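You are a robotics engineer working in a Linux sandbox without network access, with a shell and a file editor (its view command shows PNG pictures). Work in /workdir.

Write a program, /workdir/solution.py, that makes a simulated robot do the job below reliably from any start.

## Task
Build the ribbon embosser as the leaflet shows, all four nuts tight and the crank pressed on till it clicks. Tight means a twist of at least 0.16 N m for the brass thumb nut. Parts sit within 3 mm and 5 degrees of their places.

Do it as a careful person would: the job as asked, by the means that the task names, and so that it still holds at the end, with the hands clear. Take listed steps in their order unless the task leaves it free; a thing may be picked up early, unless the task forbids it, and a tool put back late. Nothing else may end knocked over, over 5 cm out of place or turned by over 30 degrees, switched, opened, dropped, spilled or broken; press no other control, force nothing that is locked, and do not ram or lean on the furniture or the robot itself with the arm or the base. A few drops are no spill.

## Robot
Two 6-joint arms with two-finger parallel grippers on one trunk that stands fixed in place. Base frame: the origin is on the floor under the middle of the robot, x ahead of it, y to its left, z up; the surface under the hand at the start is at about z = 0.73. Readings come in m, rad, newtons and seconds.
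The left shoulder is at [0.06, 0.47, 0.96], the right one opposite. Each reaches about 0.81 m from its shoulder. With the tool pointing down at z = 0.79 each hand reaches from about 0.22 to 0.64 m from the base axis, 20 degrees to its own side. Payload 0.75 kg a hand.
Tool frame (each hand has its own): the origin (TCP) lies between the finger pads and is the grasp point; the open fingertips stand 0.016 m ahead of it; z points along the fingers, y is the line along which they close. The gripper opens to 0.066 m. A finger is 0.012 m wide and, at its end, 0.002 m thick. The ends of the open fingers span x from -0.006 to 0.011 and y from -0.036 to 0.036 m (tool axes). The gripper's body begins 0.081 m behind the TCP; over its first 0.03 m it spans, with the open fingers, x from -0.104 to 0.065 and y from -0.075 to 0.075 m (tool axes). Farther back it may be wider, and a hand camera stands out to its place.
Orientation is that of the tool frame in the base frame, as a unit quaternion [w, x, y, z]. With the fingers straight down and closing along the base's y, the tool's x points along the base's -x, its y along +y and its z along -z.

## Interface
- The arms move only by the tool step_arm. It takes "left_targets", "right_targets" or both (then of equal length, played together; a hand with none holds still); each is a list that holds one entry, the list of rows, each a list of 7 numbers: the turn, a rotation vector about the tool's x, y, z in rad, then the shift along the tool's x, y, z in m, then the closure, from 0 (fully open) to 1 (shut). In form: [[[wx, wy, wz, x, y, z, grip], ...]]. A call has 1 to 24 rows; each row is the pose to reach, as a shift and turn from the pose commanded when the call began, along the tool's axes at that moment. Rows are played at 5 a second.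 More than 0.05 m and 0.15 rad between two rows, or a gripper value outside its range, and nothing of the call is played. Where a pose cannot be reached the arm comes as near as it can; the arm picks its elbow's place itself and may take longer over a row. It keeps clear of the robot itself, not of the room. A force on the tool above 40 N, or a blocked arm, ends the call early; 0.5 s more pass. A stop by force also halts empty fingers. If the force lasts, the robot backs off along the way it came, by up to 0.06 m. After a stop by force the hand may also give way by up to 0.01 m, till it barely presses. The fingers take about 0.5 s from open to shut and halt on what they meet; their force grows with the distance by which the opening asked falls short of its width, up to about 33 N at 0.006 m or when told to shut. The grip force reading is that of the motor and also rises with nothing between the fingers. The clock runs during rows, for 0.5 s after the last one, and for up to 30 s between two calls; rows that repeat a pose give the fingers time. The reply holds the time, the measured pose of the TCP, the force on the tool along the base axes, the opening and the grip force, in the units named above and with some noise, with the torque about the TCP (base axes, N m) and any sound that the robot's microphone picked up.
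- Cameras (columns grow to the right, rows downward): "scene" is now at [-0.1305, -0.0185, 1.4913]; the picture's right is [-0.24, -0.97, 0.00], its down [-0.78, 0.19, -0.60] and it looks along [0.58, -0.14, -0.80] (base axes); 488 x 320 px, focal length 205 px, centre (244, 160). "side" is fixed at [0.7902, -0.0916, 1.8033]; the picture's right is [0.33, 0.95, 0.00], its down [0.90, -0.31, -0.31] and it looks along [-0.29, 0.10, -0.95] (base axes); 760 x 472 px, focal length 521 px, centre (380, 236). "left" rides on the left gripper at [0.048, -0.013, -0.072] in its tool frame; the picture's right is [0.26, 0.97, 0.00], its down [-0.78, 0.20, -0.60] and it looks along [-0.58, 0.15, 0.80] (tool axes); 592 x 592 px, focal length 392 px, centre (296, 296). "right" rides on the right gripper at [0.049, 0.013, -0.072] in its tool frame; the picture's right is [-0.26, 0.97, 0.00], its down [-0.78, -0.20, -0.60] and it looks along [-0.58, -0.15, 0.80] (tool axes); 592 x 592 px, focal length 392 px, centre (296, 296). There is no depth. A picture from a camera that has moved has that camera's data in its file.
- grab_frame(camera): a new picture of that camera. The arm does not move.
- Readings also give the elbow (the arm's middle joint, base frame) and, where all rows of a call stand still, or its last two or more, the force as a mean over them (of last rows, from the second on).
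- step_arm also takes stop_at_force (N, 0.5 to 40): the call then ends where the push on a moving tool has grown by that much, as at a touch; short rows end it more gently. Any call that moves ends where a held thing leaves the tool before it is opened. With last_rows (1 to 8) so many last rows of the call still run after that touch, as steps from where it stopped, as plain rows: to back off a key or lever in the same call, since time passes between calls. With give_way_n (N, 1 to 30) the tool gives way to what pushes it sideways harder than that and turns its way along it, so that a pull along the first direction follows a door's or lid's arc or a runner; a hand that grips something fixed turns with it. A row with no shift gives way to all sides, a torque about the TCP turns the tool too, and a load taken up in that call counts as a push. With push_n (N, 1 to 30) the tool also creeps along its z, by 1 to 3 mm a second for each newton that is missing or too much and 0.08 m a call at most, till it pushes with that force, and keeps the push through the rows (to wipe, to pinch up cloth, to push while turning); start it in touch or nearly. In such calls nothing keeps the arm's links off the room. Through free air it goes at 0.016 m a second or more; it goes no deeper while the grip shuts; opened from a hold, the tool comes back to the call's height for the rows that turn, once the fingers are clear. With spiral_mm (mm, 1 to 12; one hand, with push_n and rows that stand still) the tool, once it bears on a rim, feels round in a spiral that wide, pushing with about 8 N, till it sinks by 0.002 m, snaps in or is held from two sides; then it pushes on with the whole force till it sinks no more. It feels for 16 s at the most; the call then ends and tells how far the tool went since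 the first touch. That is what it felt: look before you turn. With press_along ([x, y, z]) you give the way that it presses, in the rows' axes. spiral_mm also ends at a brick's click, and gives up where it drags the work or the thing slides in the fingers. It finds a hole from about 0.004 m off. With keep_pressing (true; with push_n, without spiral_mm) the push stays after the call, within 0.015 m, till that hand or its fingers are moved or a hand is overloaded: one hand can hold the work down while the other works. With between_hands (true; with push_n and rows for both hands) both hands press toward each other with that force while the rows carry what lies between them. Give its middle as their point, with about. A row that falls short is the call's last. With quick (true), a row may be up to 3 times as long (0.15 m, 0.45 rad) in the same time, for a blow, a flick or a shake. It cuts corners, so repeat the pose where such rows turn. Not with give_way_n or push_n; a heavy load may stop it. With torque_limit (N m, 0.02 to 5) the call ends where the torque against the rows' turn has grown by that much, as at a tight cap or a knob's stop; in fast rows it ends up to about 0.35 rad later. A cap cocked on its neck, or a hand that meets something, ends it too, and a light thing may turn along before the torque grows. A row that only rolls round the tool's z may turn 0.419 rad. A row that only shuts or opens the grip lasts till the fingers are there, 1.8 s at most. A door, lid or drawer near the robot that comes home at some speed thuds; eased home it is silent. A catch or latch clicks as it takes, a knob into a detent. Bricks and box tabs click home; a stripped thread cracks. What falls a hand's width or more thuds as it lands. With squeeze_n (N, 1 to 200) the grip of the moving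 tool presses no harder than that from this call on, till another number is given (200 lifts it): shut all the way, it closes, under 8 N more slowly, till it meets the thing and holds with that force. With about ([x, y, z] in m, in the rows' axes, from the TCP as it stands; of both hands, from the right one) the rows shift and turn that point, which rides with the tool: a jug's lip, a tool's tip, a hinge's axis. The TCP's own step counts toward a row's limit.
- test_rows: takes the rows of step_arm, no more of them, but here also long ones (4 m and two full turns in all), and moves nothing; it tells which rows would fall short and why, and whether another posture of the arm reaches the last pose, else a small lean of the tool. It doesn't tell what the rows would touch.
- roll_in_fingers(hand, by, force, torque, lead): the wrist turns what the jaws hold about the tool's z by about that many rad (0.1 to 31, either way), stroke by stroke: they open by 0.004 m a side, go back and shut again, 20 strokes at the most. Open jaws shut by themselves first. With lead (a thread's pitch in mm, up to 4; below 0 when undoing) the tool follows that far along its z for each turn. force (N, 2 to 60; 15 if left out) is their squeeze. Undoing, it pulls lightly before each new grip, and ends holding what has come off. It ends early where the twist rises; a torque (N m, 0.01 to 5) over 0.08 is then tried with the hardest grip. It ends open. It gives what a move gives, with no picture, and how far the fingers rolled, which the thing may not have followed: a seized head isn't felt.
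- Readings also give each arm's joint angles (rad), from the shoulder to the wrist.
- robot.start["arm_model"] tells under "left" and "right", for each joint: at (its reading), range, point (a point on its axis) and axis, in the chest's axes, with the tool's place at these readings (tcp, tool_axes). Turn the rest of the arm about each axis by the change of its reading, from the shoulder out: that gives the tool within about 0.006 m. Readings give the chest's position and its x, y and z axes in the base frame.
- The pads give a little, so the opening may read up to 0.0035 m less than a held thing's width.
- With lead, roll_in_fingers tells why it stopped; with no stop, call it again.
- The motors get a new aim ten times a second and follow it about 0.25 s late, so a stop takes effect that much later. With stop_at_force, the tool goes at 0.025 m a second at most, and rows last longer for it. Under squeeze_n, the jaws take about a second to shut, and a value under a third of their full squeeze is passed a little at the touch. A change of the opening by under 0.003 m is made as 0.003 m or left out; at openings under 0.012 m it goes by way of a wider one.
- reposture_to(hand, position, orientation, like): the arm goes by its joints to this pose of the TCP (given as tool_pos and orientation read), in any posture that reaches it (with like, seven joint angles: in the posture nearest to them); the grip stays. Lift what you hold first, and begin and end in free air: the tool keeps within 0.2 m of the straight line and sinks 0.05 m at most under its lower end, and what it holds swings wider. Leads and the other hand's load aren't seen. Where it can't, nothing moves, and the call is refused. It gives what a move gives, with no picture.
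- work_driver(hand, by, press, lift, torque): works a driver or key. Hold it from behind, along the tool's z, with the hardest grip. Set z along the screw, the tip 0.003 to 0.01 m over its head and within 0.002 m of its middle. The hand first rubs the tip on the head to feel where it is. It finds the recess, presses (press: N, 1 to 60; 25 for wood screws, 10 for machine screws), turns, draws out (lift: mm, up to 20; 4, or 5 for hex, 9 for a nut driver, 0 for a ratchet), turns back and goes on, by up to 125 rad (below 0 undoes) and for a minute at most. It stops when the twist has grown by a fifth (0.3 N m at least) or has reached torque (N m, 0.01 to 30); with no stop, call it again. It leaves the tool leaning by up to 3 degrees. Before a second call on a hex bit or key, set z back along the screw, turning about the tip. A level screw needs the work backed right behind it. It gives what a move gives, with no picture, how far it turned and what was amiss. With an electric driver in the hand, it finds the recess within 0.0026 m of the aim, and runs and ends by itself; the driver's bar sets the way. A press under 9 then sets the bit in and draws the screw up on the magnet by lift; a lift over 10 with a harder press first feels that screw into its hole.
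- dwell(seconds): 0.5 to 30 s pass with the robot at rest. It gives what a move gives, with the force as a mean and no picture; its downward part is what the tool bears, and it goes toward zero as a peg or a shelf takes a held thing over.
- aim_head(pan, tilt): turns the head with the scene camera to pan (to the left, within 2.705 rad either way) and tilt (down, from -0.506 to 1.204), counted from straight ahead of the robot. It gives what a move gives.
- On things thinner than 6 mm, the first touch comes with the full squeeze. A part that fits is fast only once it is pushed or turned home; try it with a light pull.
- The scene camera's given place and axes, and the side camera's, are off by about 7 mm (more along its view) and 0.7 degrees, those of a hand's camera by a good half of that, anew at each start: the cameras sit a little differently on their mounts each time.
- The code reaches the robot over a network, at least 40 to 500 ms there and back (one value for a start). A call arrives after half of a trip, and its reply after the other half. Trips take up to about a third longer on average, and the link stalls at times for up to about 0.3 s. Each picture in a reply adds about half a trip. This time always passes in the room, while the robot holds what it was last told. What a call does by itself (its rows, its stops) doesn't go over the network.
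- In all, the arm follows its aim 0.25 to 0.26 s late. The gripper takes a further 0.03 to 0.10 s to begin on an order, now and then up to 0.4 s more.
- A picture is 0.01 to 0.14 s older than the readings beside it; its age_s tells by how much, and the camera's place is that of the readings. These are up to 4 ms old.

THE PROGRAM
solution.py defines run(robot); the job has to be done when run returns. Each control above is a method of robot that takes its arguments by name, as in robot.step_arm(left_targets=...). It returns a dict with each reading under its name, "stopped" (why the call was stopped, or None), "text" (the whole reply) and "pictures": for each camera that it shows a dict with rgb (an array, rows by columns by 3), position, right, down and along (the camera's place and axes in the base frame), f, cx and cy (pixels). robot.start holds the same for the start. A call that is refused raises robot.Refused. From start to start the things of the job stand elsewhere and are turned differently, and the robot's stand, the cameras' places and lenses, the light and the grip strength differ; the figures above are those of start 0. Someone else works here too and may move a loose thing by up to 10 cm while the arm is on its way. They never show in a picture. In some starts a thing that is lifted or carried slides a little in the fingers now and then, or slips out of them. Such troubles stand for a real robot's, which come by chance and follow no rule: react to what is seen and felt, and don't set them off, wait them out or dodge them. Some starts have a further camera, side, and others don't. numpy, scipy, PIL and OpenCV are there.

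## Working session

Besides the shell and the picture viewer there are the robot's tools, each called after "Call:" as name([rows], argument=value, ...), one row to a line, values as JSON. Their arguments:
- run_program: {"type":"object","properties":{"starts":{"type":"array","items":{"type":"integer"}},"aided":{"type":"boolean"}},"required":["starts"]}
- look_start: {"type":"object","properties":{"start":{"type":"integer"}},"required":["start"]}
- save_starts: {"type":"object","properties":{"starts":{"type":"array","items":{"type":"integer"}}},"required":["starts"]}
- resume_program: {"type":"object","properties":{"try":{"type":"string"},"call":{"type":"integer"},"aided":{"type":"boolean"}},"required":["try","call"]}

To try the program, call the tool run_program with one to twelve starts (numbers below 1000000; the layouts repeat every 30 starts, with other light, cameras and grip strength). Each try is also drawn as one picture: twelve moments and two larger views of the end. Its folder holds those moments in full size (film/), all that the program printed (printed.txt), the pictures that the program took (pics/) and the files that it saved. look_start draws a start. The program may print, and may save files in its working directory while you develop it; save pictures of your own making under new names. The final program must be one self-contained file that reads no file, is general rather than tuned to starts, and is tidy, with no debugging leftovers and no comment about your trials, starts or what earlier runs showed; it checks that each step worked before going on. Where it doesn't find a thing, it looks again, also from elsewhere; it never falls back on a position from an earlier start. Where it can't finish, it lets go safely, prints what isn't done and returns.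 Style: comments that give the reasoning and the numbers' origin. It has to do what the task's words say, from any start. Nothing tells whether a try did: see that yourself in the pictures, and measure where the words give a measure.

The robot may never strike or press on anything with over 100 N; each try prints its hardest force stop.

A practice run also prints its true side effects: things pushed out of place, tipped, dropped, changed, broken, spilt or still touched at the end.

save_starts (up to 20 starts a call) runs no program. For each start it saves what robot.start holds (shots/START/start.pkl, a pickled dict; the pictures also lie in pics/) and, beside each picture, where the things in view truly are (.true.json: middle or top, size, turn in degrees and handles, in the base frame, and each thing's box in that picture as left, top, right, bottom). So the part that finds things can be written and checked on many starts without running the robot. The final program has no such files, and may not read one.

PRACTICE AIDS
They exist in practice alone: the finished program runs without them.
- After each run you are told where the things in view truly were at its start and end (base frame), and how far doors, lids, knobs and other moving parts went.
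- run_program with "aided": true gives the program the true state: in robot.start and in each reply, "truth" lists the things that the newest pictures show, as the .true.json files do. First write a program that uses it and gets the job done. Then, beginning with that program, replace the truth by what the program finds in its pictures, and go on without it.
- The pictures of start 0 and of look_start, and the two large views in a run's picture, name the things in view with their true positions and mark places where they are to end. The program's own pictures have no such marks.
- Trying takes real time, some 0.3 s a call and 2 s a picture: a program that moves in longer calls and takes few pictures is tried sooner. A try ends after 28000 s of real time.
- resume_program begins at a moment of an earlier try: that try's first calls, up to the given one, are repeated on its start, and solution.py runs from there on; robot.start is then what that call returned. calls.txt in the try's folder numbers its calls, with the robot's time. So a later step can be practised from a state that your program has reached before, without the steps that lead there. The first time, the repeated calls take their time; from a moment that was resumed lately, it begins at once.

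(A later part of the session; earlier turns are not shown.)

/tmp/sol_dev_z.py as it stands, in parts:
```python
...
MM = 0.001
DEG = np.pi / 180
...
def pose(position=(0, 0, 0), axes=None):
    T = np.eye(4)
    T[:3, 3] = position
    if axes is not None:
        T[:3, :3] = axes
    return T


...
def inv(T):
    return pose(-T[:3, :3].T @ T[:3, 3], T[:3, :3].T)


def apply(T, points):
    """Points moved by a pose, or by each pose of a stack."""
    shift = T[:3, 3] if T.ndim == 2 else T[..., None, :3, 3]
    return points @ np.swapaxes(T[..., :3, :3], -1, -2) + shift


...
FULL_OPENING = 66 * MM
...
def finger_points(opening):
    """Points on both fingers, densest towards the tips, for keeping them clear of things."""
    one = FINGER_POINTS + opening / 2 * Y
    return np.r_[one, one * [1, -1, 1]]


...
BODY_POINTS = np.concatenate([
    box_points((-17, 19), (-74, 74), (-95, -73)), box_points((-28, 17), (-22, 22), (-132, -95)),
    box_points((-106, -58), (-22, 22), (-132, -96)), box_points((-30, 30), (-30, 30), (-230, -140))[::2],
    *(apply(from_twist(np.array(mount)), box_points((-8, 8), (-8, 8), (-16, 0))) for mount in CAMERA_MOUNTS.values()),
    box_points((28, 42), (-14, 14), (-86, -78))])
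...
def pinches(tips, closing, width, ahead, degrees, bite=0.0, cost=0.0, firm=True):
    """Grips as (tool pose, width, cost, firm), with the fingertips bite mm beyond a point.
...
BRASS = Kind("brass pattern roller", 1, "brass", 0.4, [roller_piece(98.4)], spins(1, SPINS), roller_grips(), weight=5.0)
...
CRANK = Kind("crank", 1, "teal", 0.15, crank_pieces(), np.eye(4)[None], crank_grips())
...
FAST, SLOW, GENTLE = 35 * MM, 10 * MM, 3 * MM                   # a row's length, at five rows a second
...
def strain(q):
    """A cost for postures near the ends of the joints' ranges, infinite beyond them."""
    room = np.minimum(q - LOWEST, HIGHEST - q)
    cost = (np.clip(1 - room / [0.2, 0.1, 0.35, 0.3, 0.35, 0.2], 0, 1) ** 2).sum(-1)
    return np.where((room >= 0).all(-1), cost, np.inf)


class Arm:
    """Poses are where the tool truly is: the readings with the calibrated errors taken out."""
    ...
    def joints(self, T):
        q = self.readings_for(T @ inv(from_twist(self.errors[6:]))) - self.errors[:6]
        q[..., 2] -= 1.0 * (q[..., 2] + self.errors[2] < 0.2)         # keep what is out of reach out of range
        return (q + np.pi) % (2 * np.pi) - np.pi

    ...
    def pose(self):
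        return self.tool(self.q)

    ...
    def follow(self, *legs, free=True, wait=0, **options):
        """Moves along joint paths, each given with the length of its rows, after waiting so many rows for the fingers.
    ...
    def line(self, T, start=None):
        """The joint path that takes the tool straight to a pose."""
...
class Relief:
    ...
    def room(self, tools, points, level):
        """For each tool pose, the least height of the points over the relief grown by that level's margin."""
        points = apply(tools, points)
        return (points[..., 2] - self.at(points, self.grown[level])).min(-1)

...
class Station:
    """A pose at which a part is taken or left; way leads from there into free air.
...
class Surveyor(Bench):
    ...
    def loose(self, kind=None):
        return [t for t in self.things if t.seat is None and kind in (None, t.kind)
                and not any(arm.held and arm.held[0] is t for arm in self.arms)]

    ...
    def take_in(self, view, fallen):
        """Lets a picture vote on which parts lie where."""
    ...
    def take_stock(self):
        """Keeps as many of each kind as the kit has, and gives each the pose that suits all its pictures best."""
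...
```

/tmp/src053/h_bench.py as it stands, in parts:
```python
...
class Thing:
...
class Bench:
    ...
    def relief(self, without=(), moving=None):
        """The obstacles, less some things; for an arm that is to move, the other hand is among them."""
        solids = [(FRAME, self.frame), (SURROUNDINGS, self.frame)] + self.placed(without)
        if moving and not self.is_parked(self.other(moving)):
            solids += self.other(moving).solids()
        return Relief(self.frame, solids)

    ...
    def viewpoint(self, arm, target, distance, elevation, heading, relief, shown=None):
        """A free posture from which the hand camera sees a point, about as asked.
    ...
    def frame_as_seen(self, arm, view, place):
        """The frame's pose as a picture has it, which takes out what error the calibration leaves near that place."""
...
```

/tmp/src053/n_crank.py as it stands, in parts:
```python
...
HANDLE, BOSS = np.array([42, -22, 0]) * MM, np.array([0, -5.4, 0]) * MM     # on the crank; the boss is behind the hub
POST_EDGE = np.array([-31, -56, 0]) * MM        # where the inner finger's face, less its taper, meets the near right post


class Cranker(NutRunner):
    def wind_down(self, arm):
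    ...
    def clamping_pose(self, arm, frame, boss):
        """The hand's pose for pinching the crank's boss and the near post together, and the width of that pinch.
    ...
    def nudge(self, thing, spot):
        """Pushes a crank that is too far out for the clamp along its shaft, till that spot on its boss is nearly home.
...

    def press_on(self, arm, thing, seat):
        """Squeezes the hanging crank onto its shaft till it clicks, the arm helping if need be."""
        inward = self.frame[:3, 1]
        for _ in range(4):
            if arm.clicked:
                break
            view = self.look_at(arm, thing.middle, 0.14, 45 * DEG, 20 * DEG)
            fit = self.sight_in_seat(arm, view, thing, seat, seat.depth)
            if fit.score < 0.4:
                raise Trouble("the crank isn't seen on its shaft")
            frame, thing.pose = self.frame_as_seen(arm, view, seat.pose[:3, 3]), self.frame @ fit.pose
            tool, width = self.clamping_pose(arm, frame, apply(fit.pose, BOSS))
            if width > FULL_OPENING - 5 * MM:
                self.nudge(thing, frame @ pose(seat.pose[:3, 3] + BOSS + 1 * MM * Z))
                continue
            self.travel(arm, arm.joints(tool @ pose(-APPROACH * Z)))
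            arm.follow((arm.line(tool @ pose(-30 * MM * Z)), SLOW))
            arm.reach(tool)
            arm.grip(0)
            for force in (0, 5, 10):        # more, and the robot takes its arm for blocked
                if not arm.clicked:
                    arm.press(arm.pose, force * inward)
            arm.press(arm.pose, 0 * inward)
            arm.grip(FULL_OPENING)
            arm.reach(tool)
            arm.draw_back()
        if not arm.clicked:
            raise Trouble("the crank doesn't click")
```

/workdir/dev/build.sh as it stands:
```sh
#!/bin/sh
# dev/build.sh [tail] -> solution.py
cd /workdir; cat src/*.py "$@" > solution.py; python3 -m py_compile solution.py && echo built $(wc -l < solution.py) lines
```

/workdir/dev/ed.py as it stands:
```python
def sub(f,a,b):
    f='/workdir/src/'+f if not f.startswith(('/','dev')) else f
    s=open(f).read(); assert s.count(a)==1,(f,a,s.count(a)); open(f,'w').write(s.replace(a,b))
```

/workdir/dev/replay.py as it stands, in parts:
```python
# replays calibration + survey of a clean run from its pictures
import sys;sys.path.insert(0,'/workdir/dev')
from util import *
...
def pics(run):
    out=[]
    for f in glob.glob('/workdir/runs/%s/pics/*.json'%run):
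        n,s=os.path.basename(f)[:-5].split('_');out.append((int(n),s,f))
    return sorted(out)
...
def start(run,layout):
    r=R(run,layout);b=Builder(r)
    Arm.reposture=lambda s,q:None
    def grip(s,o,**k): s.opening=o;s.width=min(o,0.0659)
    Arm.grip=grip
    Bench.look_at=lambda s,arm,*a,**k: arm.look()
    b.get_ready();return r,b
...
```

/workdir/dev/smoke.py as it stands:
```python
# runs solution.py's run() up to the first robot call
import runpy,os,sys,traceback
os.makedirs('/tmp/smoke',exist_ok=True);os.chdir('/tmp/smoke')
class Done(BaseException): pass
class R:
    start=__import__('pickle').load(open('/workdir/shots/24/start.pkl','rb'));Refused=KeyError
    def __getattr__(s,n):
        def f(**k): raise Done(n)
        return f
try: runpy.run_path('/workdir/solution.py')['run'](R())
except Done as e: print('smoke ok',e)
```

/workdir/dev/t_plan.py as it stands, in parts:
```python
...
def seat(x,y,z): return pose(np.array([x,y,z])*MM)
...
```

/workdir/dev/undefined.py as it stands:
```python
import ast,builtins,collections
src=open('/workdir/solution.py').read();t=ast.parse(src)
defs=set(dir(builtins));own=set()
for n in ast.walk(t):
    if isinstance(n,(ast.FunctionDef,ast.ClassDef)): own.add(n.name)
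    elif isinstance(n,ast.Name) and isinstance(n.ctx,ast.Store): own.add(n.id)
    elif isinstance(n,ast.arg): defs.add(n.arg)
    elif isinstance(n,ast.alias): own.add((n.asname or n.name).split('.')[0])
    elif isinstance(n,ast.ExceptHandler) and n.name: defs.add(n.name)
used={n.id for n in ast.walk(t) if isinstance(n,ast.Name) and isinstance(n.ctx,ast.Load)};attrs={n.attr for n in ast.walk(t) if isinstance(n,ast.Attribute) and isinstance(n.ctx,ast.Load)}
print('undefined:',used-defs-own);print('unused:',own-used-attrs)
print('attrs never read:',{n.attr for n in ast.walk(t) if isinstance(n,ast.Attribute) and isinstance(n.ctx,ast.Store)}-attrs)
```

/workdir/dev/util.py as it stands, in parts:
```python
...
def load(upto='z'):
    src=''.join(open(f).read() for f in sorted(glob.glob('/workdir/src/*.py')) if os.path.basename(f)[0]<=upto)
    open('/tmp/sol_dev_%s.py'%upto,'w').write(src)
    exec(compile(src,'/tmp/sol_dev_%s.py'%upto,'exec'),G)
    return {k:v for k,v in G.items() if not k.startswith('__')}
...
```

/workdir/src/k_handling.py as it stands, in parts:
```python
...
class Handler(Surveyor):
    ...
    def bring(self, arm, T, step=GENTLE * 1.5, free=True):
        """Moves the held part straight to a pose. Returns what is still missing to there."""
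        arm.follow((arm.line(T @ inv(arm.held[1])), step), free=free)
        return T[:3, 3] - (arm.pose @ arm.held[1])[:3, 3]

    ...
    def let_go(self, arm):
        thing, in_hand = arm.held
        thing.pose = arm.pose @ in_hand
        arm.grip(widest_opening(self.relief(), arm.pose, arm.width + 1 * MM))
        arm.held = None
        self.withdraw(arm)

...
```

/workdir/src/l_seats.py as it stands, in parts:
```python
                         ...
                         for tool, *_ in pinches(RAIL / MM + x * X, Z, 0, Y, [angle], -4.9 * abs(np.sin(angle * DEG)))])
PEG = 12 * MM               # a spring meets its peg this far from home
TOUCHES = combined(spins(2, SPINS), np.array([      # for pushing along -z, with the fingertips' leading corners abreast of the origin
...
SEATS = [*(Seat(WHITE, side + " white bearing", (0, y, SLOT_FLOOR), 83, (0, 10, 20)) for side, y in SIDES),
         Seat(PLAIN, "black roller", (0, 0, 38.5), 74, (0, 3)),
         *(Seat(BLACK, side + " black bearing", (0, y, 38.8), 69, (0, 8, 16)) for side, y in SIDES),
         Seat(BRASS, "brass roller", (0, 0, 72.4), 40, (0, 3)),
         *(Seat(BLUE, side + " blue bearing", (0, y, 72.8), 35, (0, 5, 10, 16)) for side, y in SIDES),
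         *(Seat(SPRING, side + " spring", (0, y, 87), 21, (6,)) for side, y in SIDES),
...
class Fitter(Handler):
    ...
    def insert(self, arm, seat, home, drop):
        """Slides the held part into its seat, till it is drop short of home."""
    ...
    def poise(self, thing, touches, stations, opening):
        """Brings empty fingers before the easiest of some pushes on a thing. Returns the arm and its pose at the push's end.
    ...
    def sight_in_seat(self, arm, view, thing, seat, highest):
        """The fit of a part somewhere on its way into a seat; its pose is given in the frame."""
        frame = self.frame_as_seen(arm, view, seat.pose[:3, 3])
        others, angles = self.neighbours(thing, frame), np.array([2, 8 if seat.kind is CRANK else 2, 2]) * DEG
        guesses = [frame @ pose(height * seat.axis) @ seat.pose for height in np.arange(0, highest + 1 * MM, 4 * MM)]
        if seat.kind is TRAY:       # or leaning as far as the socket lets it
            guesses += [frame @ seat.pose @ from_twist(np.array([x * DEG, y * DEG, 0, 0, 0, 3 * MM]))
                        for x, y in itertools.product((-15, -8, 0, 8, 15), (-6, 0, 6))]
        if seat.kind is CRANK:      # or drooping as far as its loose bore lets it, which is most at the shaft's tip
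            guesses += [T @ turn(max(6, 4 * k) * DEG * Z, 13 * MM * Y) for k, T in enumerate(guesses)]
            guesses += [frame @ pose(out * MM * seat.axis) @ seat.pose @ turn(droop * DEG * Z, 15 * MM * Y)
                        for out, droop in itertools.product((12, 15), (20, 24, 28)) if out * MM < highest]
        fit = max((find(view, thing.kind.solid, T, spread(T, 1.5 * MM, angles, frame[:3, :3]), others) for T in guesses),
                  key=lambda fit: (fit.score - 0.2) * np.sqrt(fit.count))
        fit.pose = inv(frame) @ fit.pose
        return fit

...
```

```bash
cd /workdir; export OMP_NUM_THREADS=1; cat > /tmp/e2.py <<'EOF'
import sys;sys.path.insert(0,'/workdir/dev')
from ed import sub
sub('n_crank.py','''meets the near right post
''','''meets the near right post
HUB_MOUTH = 15 * MM * Y
HUB_GRIPS = np.array([tool for tool, *_ in pinches((0, 3, 0), Z, 22, X, (0, 10), 3)])      # from above, leaning off the frame
''')
sub('n_crank.py','''    def press_on(self, arm, thing, seat):
''','''    def straighten(self, thing, seat):
        """Takes a crank that has wedged drooping on the shaft's tip by its hub, levels it and slides it on."""
        arm, tool = self.poise(thing, HUB_GRIPS, [Station(thing.pose, 30 * MM * Z)], 36 * MM)
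        grip, view = inv(thing.pose) @ tool, arm.look()
        frame, fit = self.frame_as_seen(arm, view, seat.pose[:3, 3]), self.sight_in_seat(arm, view, thing, seat, seat.depth)
        T = fit.pose if fit.score > 0.47 else inv(self.frame) @ thing.pose
        arm.follow((arm.line(frame @ T @ grip), GENTLE))
        arm.reach(frame @ T @ grip)
        arm.grip(0)
        arm.held, arm.taken_from = (thing, inv(grip)), None
        for out in ((apply(T, HUB_MOUTH) - apply(seat.pose, HUB_MOUTH)) @ seat.axis, 0):
            self.bring(arm, frame @ pose(out * seat.axis) @ seat.pose, GENTLE, free=False)
        self.let_go(arm)

    def press_on(self, arm, thing, seat):
''')
sub('n_crank.py','''        inward = self.frame[:3, 1]
        for _ in range(4):
''','''        inward, width = self.frame[:3, 1], np.inf
        for _ in range(5):
''')
sub('n_crank.py','''            tool, width = self.clamping_pose(arm, frame, apply(fit.pose, BOSS))
            if width > FULL_OPENING - 5 * MM:
                self.nudge(thing, frame @ pose(seat.pose[:3, 3] + BOSS + 1 * MM * Z))
                continue
''','''            before, (tool, width) = width, self.clamping_pose(arm, frame, apply(fit.pose, BOSS))
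            if width > FULL_OPENING - 5 * MM:
                if width < before - 2 * MM:     # as long as nudging gets it on
                    self.nudge(thing, frame @ pose(seat.pose[:3, 3] + BOSS + 1 * MM * Z))
                else:
                    self.straighten(thing, seat)
                continue
''')
sub('l_seats.py','droop * DEG * Z, 15 * MM * Y)','droop * DEG * Z, HUB_MOUTH)')
sub('n_crank.py','HUB_MOUTH = 15 * MM * Y\n','')
sub('l_seats.py','PEG = 12 * MM ','HUB_MOUTH = 15 * MM * Y     # on the crank\nPEG = 12 * MM ')
EOF
python3 /tmp/e2.py
cat > dev/t_cr3.py <<'EOF'
import sys;sys.path.insert(0,'/workdir/dev')
from replay import *
r,b=start('053_start495',15);arm=b.arms[1];seat=SEATS[-1]
for s in SEATS[:-1]:
    t=Thing(s.kind,b.frame@s.pose);t.seat=s.pose;b.things.append(t)
thing=Thing(CRANK,b.frame@seat.pose);b.things.append(thing)
T=pickle.load(open('/tmp/crank.pkl','rb'));thing.pose=b.frame@T
P=[p for p in pics('053_start495') if p[0]==1165];r.p=P*5
rel=b.relief([thing])
def fol(s,*legs,**k):
    for q,_ in legs:
        tools=s.tool(np.array(q)); print('follow',len(q),(inv(b.frame)@tools[-1])[:3,2:].T.round(3).tolist(),'strain %.2f'%strain(np.array(q)).max(),'room %.4f %.4f'%(rel.room(tools,finger_points(.036),0).min(),rel.room(tools,BODY_POINTS,1).min()));s.q=np.array(q)[-1];s._p=tools[-1]
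Arm.follow=fol
def reach(s,T): s.q=s.joints(T);s._p=T;print('reach',(inv(b.frame)@T)[:3,2:].T.round(3).tolist())
Arm.reach=reach
Bench.travel=lambda s,a,q,*x: setattr(a,'q',q)
Bench.park=lambda s,a:None
look=Arm.look;v=arm.look();Arm.look=lambda s:v
Arm.draw_back=lambda s:print('back')
try: Arm.pose=property(lambda s:s.tool(s.q),lambda s,v:None)
except Exception as e: print(e)
b.straighten(thing,seat);print((inv(b.frame)@thing.pose).round(3),seat.pose.round(3))
EOF
cat > dev/t_br.py <<'EOF'
import sys;sys.path.insert(0,'/workdir/dev')
from replay import *
run,lay=sys.argv[1],int(sys.argv[2])
r,b=start(run,lay)
for k in range(int(sys.argv[3])):
    b.take_in(b.arms[r.p[0][1]=='right'].look())
b.take_stock()
t=b.loose(BRASS)[0];print(t.middle,t.pose[:3,1])
for end in apply(t.pose,np.array([-Y,Y])*80*MM):
    a=b.arms[int(end[1]<b.frame[1,3])]
    try:
        q=b.viewpoint(a,end,.15,60*DEG,0.0,b.relief(),None);T=a.tool(q)@a.mount;print(a.side,end.round(3),'cam dist %.3f'%np.linalg.norm(T[:3,3]-end),(inv(T)@np.r_[end,1]).round(3))
    except Trouble as e: print(a.side,e)
EOF
(python3 dev/t_cr3.py > /tmp/o1 2>&1 &  python3 dev/t_br.py 053_start503 23 10 > /tmp/o2 2>&1 & python3 dev/t_br.py 053_start483 3 10 > /tmp/o3 2>&1 & python3 dev/t_br.py 053_start488 8 10 > /tmp/o4 2>&1 & wait); tail -n 30 /tmp/o1 /tmp/o2 /tmp/o3 /tmp/o4; sed -n '/def viewpoint/,/def look_at/p' src/h_bench.py
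```

```text
==> /tmp/o1 <==
reach [[-0.016, 0.468, -0.884], [-0.003, -0.116, 0.106]]
follow 4 [[-0.028, 0.467, -0.884], [-0.003, -0.116, 0.075]] strain 0.00 room 0.0593 0.0798
reach [[-0.028, 0.467, -0.884], [-0.003, -0.116, 0.075]]
follow 9 [[0.0, -0.0, -1.0], [-0.001, -0.112, 0.086]] strain 0.00 room 0.0603 0.0170
follow 2 [[0.0, -0.0, -1.0], [-0.001, -0.1, 0.086]] strain 0.00 room 0.0000 0.0170
follow 1 [[0.0, -0.0, -1.0], [-0.001, -0.103, 0.086]] strain 0.00 room 0.0690 0.0170
back
[[ 0.    0.    1.   -0.  ]
 [-0.    1.   -0.   -0.1 ]
 [-1.   -0.    0.    0.07]
 [ 0.    0.    0.    1.  ]] [[ 0.    0.    1.    0.  ]
 [ 0.    1.    0.   -0.1 ]
 [-1.    0.    0.    0.07]
 [ 0.    0.    0.    1.  ]]

==> /tmp/o2 <==
Traceback (most recent call last):
  File "/workdir/dev/t_br.py", line 6, in <module>
    b.take_in(b.arms[r.p[0][1]=='right'].look())
    ~~~~~~~~~^^^^^^^^^^^^^^^^^^^^^^^^^^^^^^^^^^^
TypeError: Surveyor.take_in() missing 1 required positional argument: 'fallen'

==> /tmp/o3 <==
Traceback (most recent call last):
  File "/workdir/dev/t_br.py", line 6, in <module>
    b.take_in(b.arms[r.p[0][1]=='right'].look())
    ~~~~~~~~~^^^^^^^^^^^^^^^^^^^^^^^^^^^^^^^^^^^
TypeError: Surveyor.take_in() missing 1 required positional argument: 'fallen'

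==> /tmp/o4 <==
Traceback (most recent call last):
  File "/workdir/dev/t_br.py", line 6, in <module>
    b.take_in(b.arms[r.p[0][1]=='right'].look())
    ~~~~~~~~~^^^^^^^^^^^^^^^^^^^^^^^^^^^^^^^^^^^
TypeError: Surveyor.take_in() missing 1 required positional argument: 'fallen'
    def viewpoint(self, arm, target, distance, elevation, heading, relief, shown=None):
        """A free posture from which the hand camera sees a point, about as asked.

        heading is the direction of view, counted from that in which the shoulder sees the point.
        If there are points to be shown, it matters more that the frame hides few of them.
        """
        bearing = arm.bearing(target)
        swivel, lean, roll, farther = np.array(list(itertools.product(
            np.arange(-3, 4) * 20 * DEG, np.arange(-1, 5) * 15 * DEG, np.arange(-5, 6) * 30 * DEG, (1, 1.25, 1.6)))).T
        tools = spins(2, bearing + swivel) @ spins(1, -lean) @ DOWN @ spins(2, roll)
        cameras = tools @ arm.mount
        sight = cameras[:, :3, :3] @ unit(np.array([0, -0.2, 1]))       # just above the fingertips
        eyes = target - sight * (distance * farther)[:, None]
        tools[:, :3, 3] = eyes - cameras[:, :3, 3]
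        q = arm.joints(tools)
        askew = np.angle(np.exp(1j * (np.arctan2(sight[:, 1], sight[:, 0]) - bearing - heading)))
        cost = (strain(q) + np.abs(np.arcsin(-sight[:, 2]) - elevation) / (20 * DEG) + 3 * (farther - 1)
                + np.abs(askew) * np.cos(elevation) / (20 * DEG) + 0.1 * np.abs(q - arm.q).sum(1))
        best, points = np.argsort(cost)[:min(500, np.isfinite(cost).sum())], self.sweep(arm)
        if shown is not None:
            walls = np.concatenate([apply(T, solid.triangles) for solid, T in [(FRAME, self.frame)] + self.built()])
            best = best[relief.clear(tools[best], points, 2)][:150]
            best = sorted(best, key=lambda k: cost[k] + 10 * hidden(shown - eyes[k], walls - eyes[k]).mean())
        for k in best:
            ray = np.linspace(target - 0.04 * sight[k], eyes[k], 80)
            if relief.clear(tools[k], points, 2) and (shown is not None or (ray[:, 2] > relief.at(ray)).all()):
                return q[k]
        raise Trouble("the %s hand has no place to look from" % arm.side)

    def look_at(self, arm, target, distance, elevation, heading=0.0, alone=True, shown=None):
```

```bash
cd /workdir; export OMP_NUM_THREADS=1; python3 - <<'EOF'
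import sys;sys.path.insert(0,'/workdir/dev')
from ed import sub
sub('n_crank.py','@ seat.axis, 0):','@ seat.axis, 3 * MM):')
sub('dev/t_br.py',"=='right'].look())","=='right'].look(),())")
EOF
grep -n "take_in" src/*.py; sed -n '/def take_stock/,/^$/p' src/j_survey.py; sed -n '/def survey/,$p' src/j_survey.py | head -60
(python3 dev/t_br.py 053_start503 23 10 > /tmp/o2 2>&1 & python3 dev/t_br.py 053_start483 3 10 > /tmp/o3 2>&1 & python3 dev/t_br.py 053_start488 8 10 > /tmp/o4 2>&1 & wait); tail -n 30 /tmp/o2 /tmp/o3 /tmp/o4
```

```text
src/j_survey.py:260:    def take_in(self, view, fallen):
src/j_survey.py:320:                    self.take_in(view, fallen)
src/j_survey.py:325:                            self.take_in(self.look_at(arm, thing.middle, 0.17, 45 * DEG, self.dice.uniform(-0.5, 0.5)), fallen)
    def take_stock(self):
        """Keeps as many of each kind as the kit has, and gives each the pose that suits all its pictures best."""
        for kind in KINDS:
            wanted = kind.count - sum(t.kind is kind for t in self.things) + len(self.loose(kind))
            ranked = sorted(self.loose(kind), key=lambda t: -t.votes)
            self.things = [t for t in self.things if t not in ranked or (t in ranked[:wanted] and t.votes > 1)]
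        for thing in self.loose():
            if thing.guesses and thing.views:
                kind, guesses = thing.kind, []
                for _, T in sorted(thing.guesses, key=lambda guess: -guess[0]):
                    if all(apart(kind.nearest(T, U), U)[1] > 9 * DEG for U in guesses):
                        guesses.append(T)
                fits = [Fit(thing.views[-5:], kind.solid, T, lying_prior(self.frame, kind, T, 4 * MM, 10 * DEG),
                            self.neighbours(thing), reach=7, worth=60) for T in guesses[:6]]
                thing.pose = max(fits, key=lambda fit: fit.score * (0.93 if tipped(kind, fit.pose) else 1)).pose
                if kind is BRASS and long_end_first(thing.views, thing.pose, self.neighbours(thing)) < 0:
                    thing.pose = thing.pose @ turn(np.pi * Z)

    def survey(self, near=None, fallen=()):
        """Looks round a place, or else over the whole bench, until every part of the kit is accounted for."""
        for thing in self.loose():
            thing.votes = min(thing.votes, 3)
        for attempt in range(3):
            wanted = np.ones(len(CELLS), bool)
            if near is not None and attempt == 0:
                wanted = np.linalg.norm((apply(self.frame, CELLS) - near)[:, :2], axis=1) < 0.13
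            for arm in sorted(self.arms, key=self.is_parked):
                need = np.where(wanted & (CELLS[:, 1] * arm.sign > -0.01), 1, 1e-6)
                for _ in range(7):
                    view = self.overlook(arm, need)
                    if view is None:
                        break
                    self.take_in(view, fallen)
                # How a part leans shows only when it is seen from a second side.
                for thing in self.loose():
                    if thing.guesses and thing.votes > 1 and may_lean(self.frame, thing.kind, thing.pose) and thing.middle[1] * arm.sign > 0:
                        with contextlib.suppress(Trouble):
                            self.take_in(self.look_at(arm, thing.middle, 0.17, 45 * DEG, self.dice.uniform(-0.5, 0.5)), fallen)
            self.take_stock()
            fallen = [kind for kind in KINDS if sum(t.kind is kind for t in self.things) < kind.count]
            if not fallen:
                break
        for thing in self.things:
            thing.views, thing.guesses = [], []
==> /tmp/o2 <==
[0.63 0.21 0.76] [-0.01  1.   -0.  ]
left [0.63 0.14 0.76] cam dist 0.150 [ 0.   -0.03  0.15  1.  ]
left [0.63 0.3  0.76] cam dist 0.150 [-0.   -0.03  0.15  1.  ]

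==> /tmp/o3 <==
[0.54 0.11 0.76] [ 0.02  1.   -0.01]
left [0.54 0.03 0.76] cam dist 0.150 [ 0.   -0.03  0.15  1.  ]
left [0.54 0.19 0.76] cam dist 0.150 [-0.   -0.03  0.15  1.  ]

==> /tmp/o4 <==
[0.59 0.11 0.75] [-0.  1. -0.]
left [0.59 0.03 0.75] cam dist 0.150 [ 0.   -0.03  0.15  1.  ]
left [0.59 0.19 0.75] cam dist 0.150 [-0.   -0.03  0.15  1.  ]
```

```bash
cd /workdir; export OMP_NUM_THREADS=1; python3 - <<'EOF'
import glob,re
out=[]
for f in glob.glob('runs/05[0-3]_*/printed.txt')+glob.glob('runs/04[7-9]_*/printed.txt'):
    t0=0;last=0
    for l in open(f):
        m=re.match(r'\s*(\d+) s, (.*?): (.*)',l)
        if m:
            t=int(m[1])
            if m[3]=='done':
                out.append((last-t0 if last>t0 else 0,t-t0,m[2],f));t0=t
            last=t
for o in sorted(out)[-8:]: print(o)
EOF
dev/build.sh; python3 dev/undefined.py; python3 dev/smoke.py | tail -5; wc -l solution.py; diff /tmp/sol053.py solution.py
```

```text
(141, 259, 'right white bearing', 'runs/053_start498/printed.txt')
(222, 326, 'left white bearing', 'runs/050_start474/printed.txt')
(242, 350, 'left white bearing', 'runs/053_start498/printed.txt')
(254, 514, 'far feed table', 'runs/049_start452/printed.txt')
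(263, 582, 'near right nut', 'runs/053_start483/printed.txt')
(288, 405, 'left white bearing', 'runs/053_start483/printed.txt')
(299, 444, 'left white bearing', 'runs/053_start503/printed.txt')
(398, 547, 'left white bearing', 'runs/050_start456/printed.txt')
built 2661 lines
undefined: set()
unused: {'_', '__init__', 'run'}
attrs never read: set()
smoke ok reposture_to
2661 solution.py
1837a1838,1847
>     def end_for_end(self, roller, T):
>         """Whether a close look at the brass roller's ends plainly shows the long one opposite to where a pose has it."""
>         evidence = 0.0
>         for end in apply(T, np.array([-Y, Y]) * 80 * MM):
>             if evidence < 8:        # a picture errs by up to 4
>                 with contextlib.suppress(Trouble):
>                     view = self.look_at(self.arms[int(end[1] < self.frame[1, 3])], end, 0.15, 60 * DEG)
>                     evidence += long_end_first([view], T, self.neighbours(roller))
>         return evidence < -7
> 
2000a2011,2013
>             if kind is BRASS and thing.way_out is None and self.end_for_end(thing, thing.pose):
>                 thing.pose = thing.pose @ turn(np.pi * Z)
>                 continue
2078a2092
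> HUB_MOUTH = 15 * MM * Y     # on the crank
2274a2289,2290
>             guesses += [frame @ pose(out * MM * seat.axis) @ seat.pose @ turn(droop * DEG * Z, HUB_MOUTH)
>                         for out, droop in itertools.product((12, 15), (20, 24, 28)) if out * MM < highest]
2280,2289d2295
<     def end_for_end(self, T):
<         """The seated brass roller's pose, turned round if a look at both its ends plainly shows the long one on the left."""
<         T, evidence = self.frame @ T, 0.0
<         for arm in self.arms[::-1]:
<             if evidence < 8:        # a picture errs by up to 4
<                 with contextlib.suppress(Trouble):
<                     view = self.look_at(arm, apply(T, arm.sign * 80 * MM * Y), 0.15, 60 * DEG)
<                     evidence += long_end_first([view], T, [(FRAME, self.frame)] + self.built())
<         return inv(self.frame) @ T @ turn((evidence < -8) * np.pi * Z)
< 
2302c2308
<                     return self.end_for_end(fit.pose) if seat.kind is BRASS else fit.pose
---
>                     return fit.pose @ turn((seat.kind is BRASS and self.end_for_end(thing, self.frame @ fit.pose)) * np.pi * Z)
2428a2435
> HUB_GRIPS = np.array([tool for tool, *_ in pinches((0, 3, 0), Z, 22, X, (0, 10), 3)])      # from above, leaning off the frame
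2482a2490,2503
>     def straighten(self, thing, seat):
>         """Takes a crank that has wedged drooping on the shaft's tip by its hub, levels it and slides it on."""
>         arm, tool = self.poise(thing, HUB_GRIPS, [Station(thing.pose, 30 * MM * Z)], 36 * MM)
>         grip, view = inv(thing.pose) @ tool, arm.look()
>         frame, fit = self.frame_as_seen(arm, view, seat.pose[:3, 3]), self.sight_in_seat(arm, view, thing, seat, seat.depth)
>         T = fit.pose if fit.score > 0.47 else inv(self.frame) @ thing.pose
>         arm.follow((arm.line(frame @ T @ grip), GENTLE))
>         arm.reach(frame @ T @ grip)
>         arm.grip(0)
>         arm.held, arm.taken_from = (thing, inv(grip)), None
>         for out in ((apply(T, HUB_MOUTH) - apply(seat.pose, HUB_MOUTH)) @ seat.axis, 3 * MM):
>             self.bring(arm, frame @ pose(out * seat.axis) @ seat.pose, GENTLE, free=False)
>         self.let_go(arm)
> 
2485,2486c2506,2507
<         inward = self.frame[:3, 1]
<         for _ in range(4):
---
>         inward, width = self.frame[:3, 1], np.inf
>         for _ in range(5):
2494c2515
<             tool, width = self.clamping_pose(arm, frame, apply(fit.pose, BOSS))
---
>             before, (tool, width) = width, self.clamping_pose(arm, frame, apply(fit.pose, BOSS))
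2496c2517,2520
<                 self.nudge(thing, frame @ pose(seat.pose[:3, 3] + BOSS + 1 * MM * Z))
---
>                 if width < before - 2 * MM:     # as long as nudging gets it on
>                     self.nudge(thing, frame @ pose(seat.pose[:3, 3] + BOSS + 1 * MM * Z))
>                 else:
>                     self.straighten(thing, seat)
2631a2656,2659
>     for arm in builder.arms:
>         if arm.held:        # it can't be moved, so it is at rest where it is
>             with contextlib.suppress(Trouble, robot.Refused):
>                 builder.leave(arm)
```

```bash
cd /workdir; export OMP_NUM_THREADS=1; sed -i 's/^ATTEMPTS, PATIENCE = 9, 2000 .*/ATTEMPTS, PATIENCE = 9, 1200        # for one part; seconds, about four times what the slowest part takes/' src/z_run.py; dev/build.sh; python3 dev/undefined.py; python3 dev/smoke.py | tail -2; grep -n "^ATTEMPTS" solution.py; cp solution.py /tmp/sol054.py; grep -n -i "truth\|open(\|pickle\|/tmp\|debug" solution.py | head
```

```text
built 2661 lines
undefined: set()
unused: {'__init__', '_', 'run'}
attrs never read: set()
smoke ok reposture_to
2539:ATTEMPTS, PATIENCE = 9, 1200        # for one part; seconds, about four times what the slowest part takes
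```

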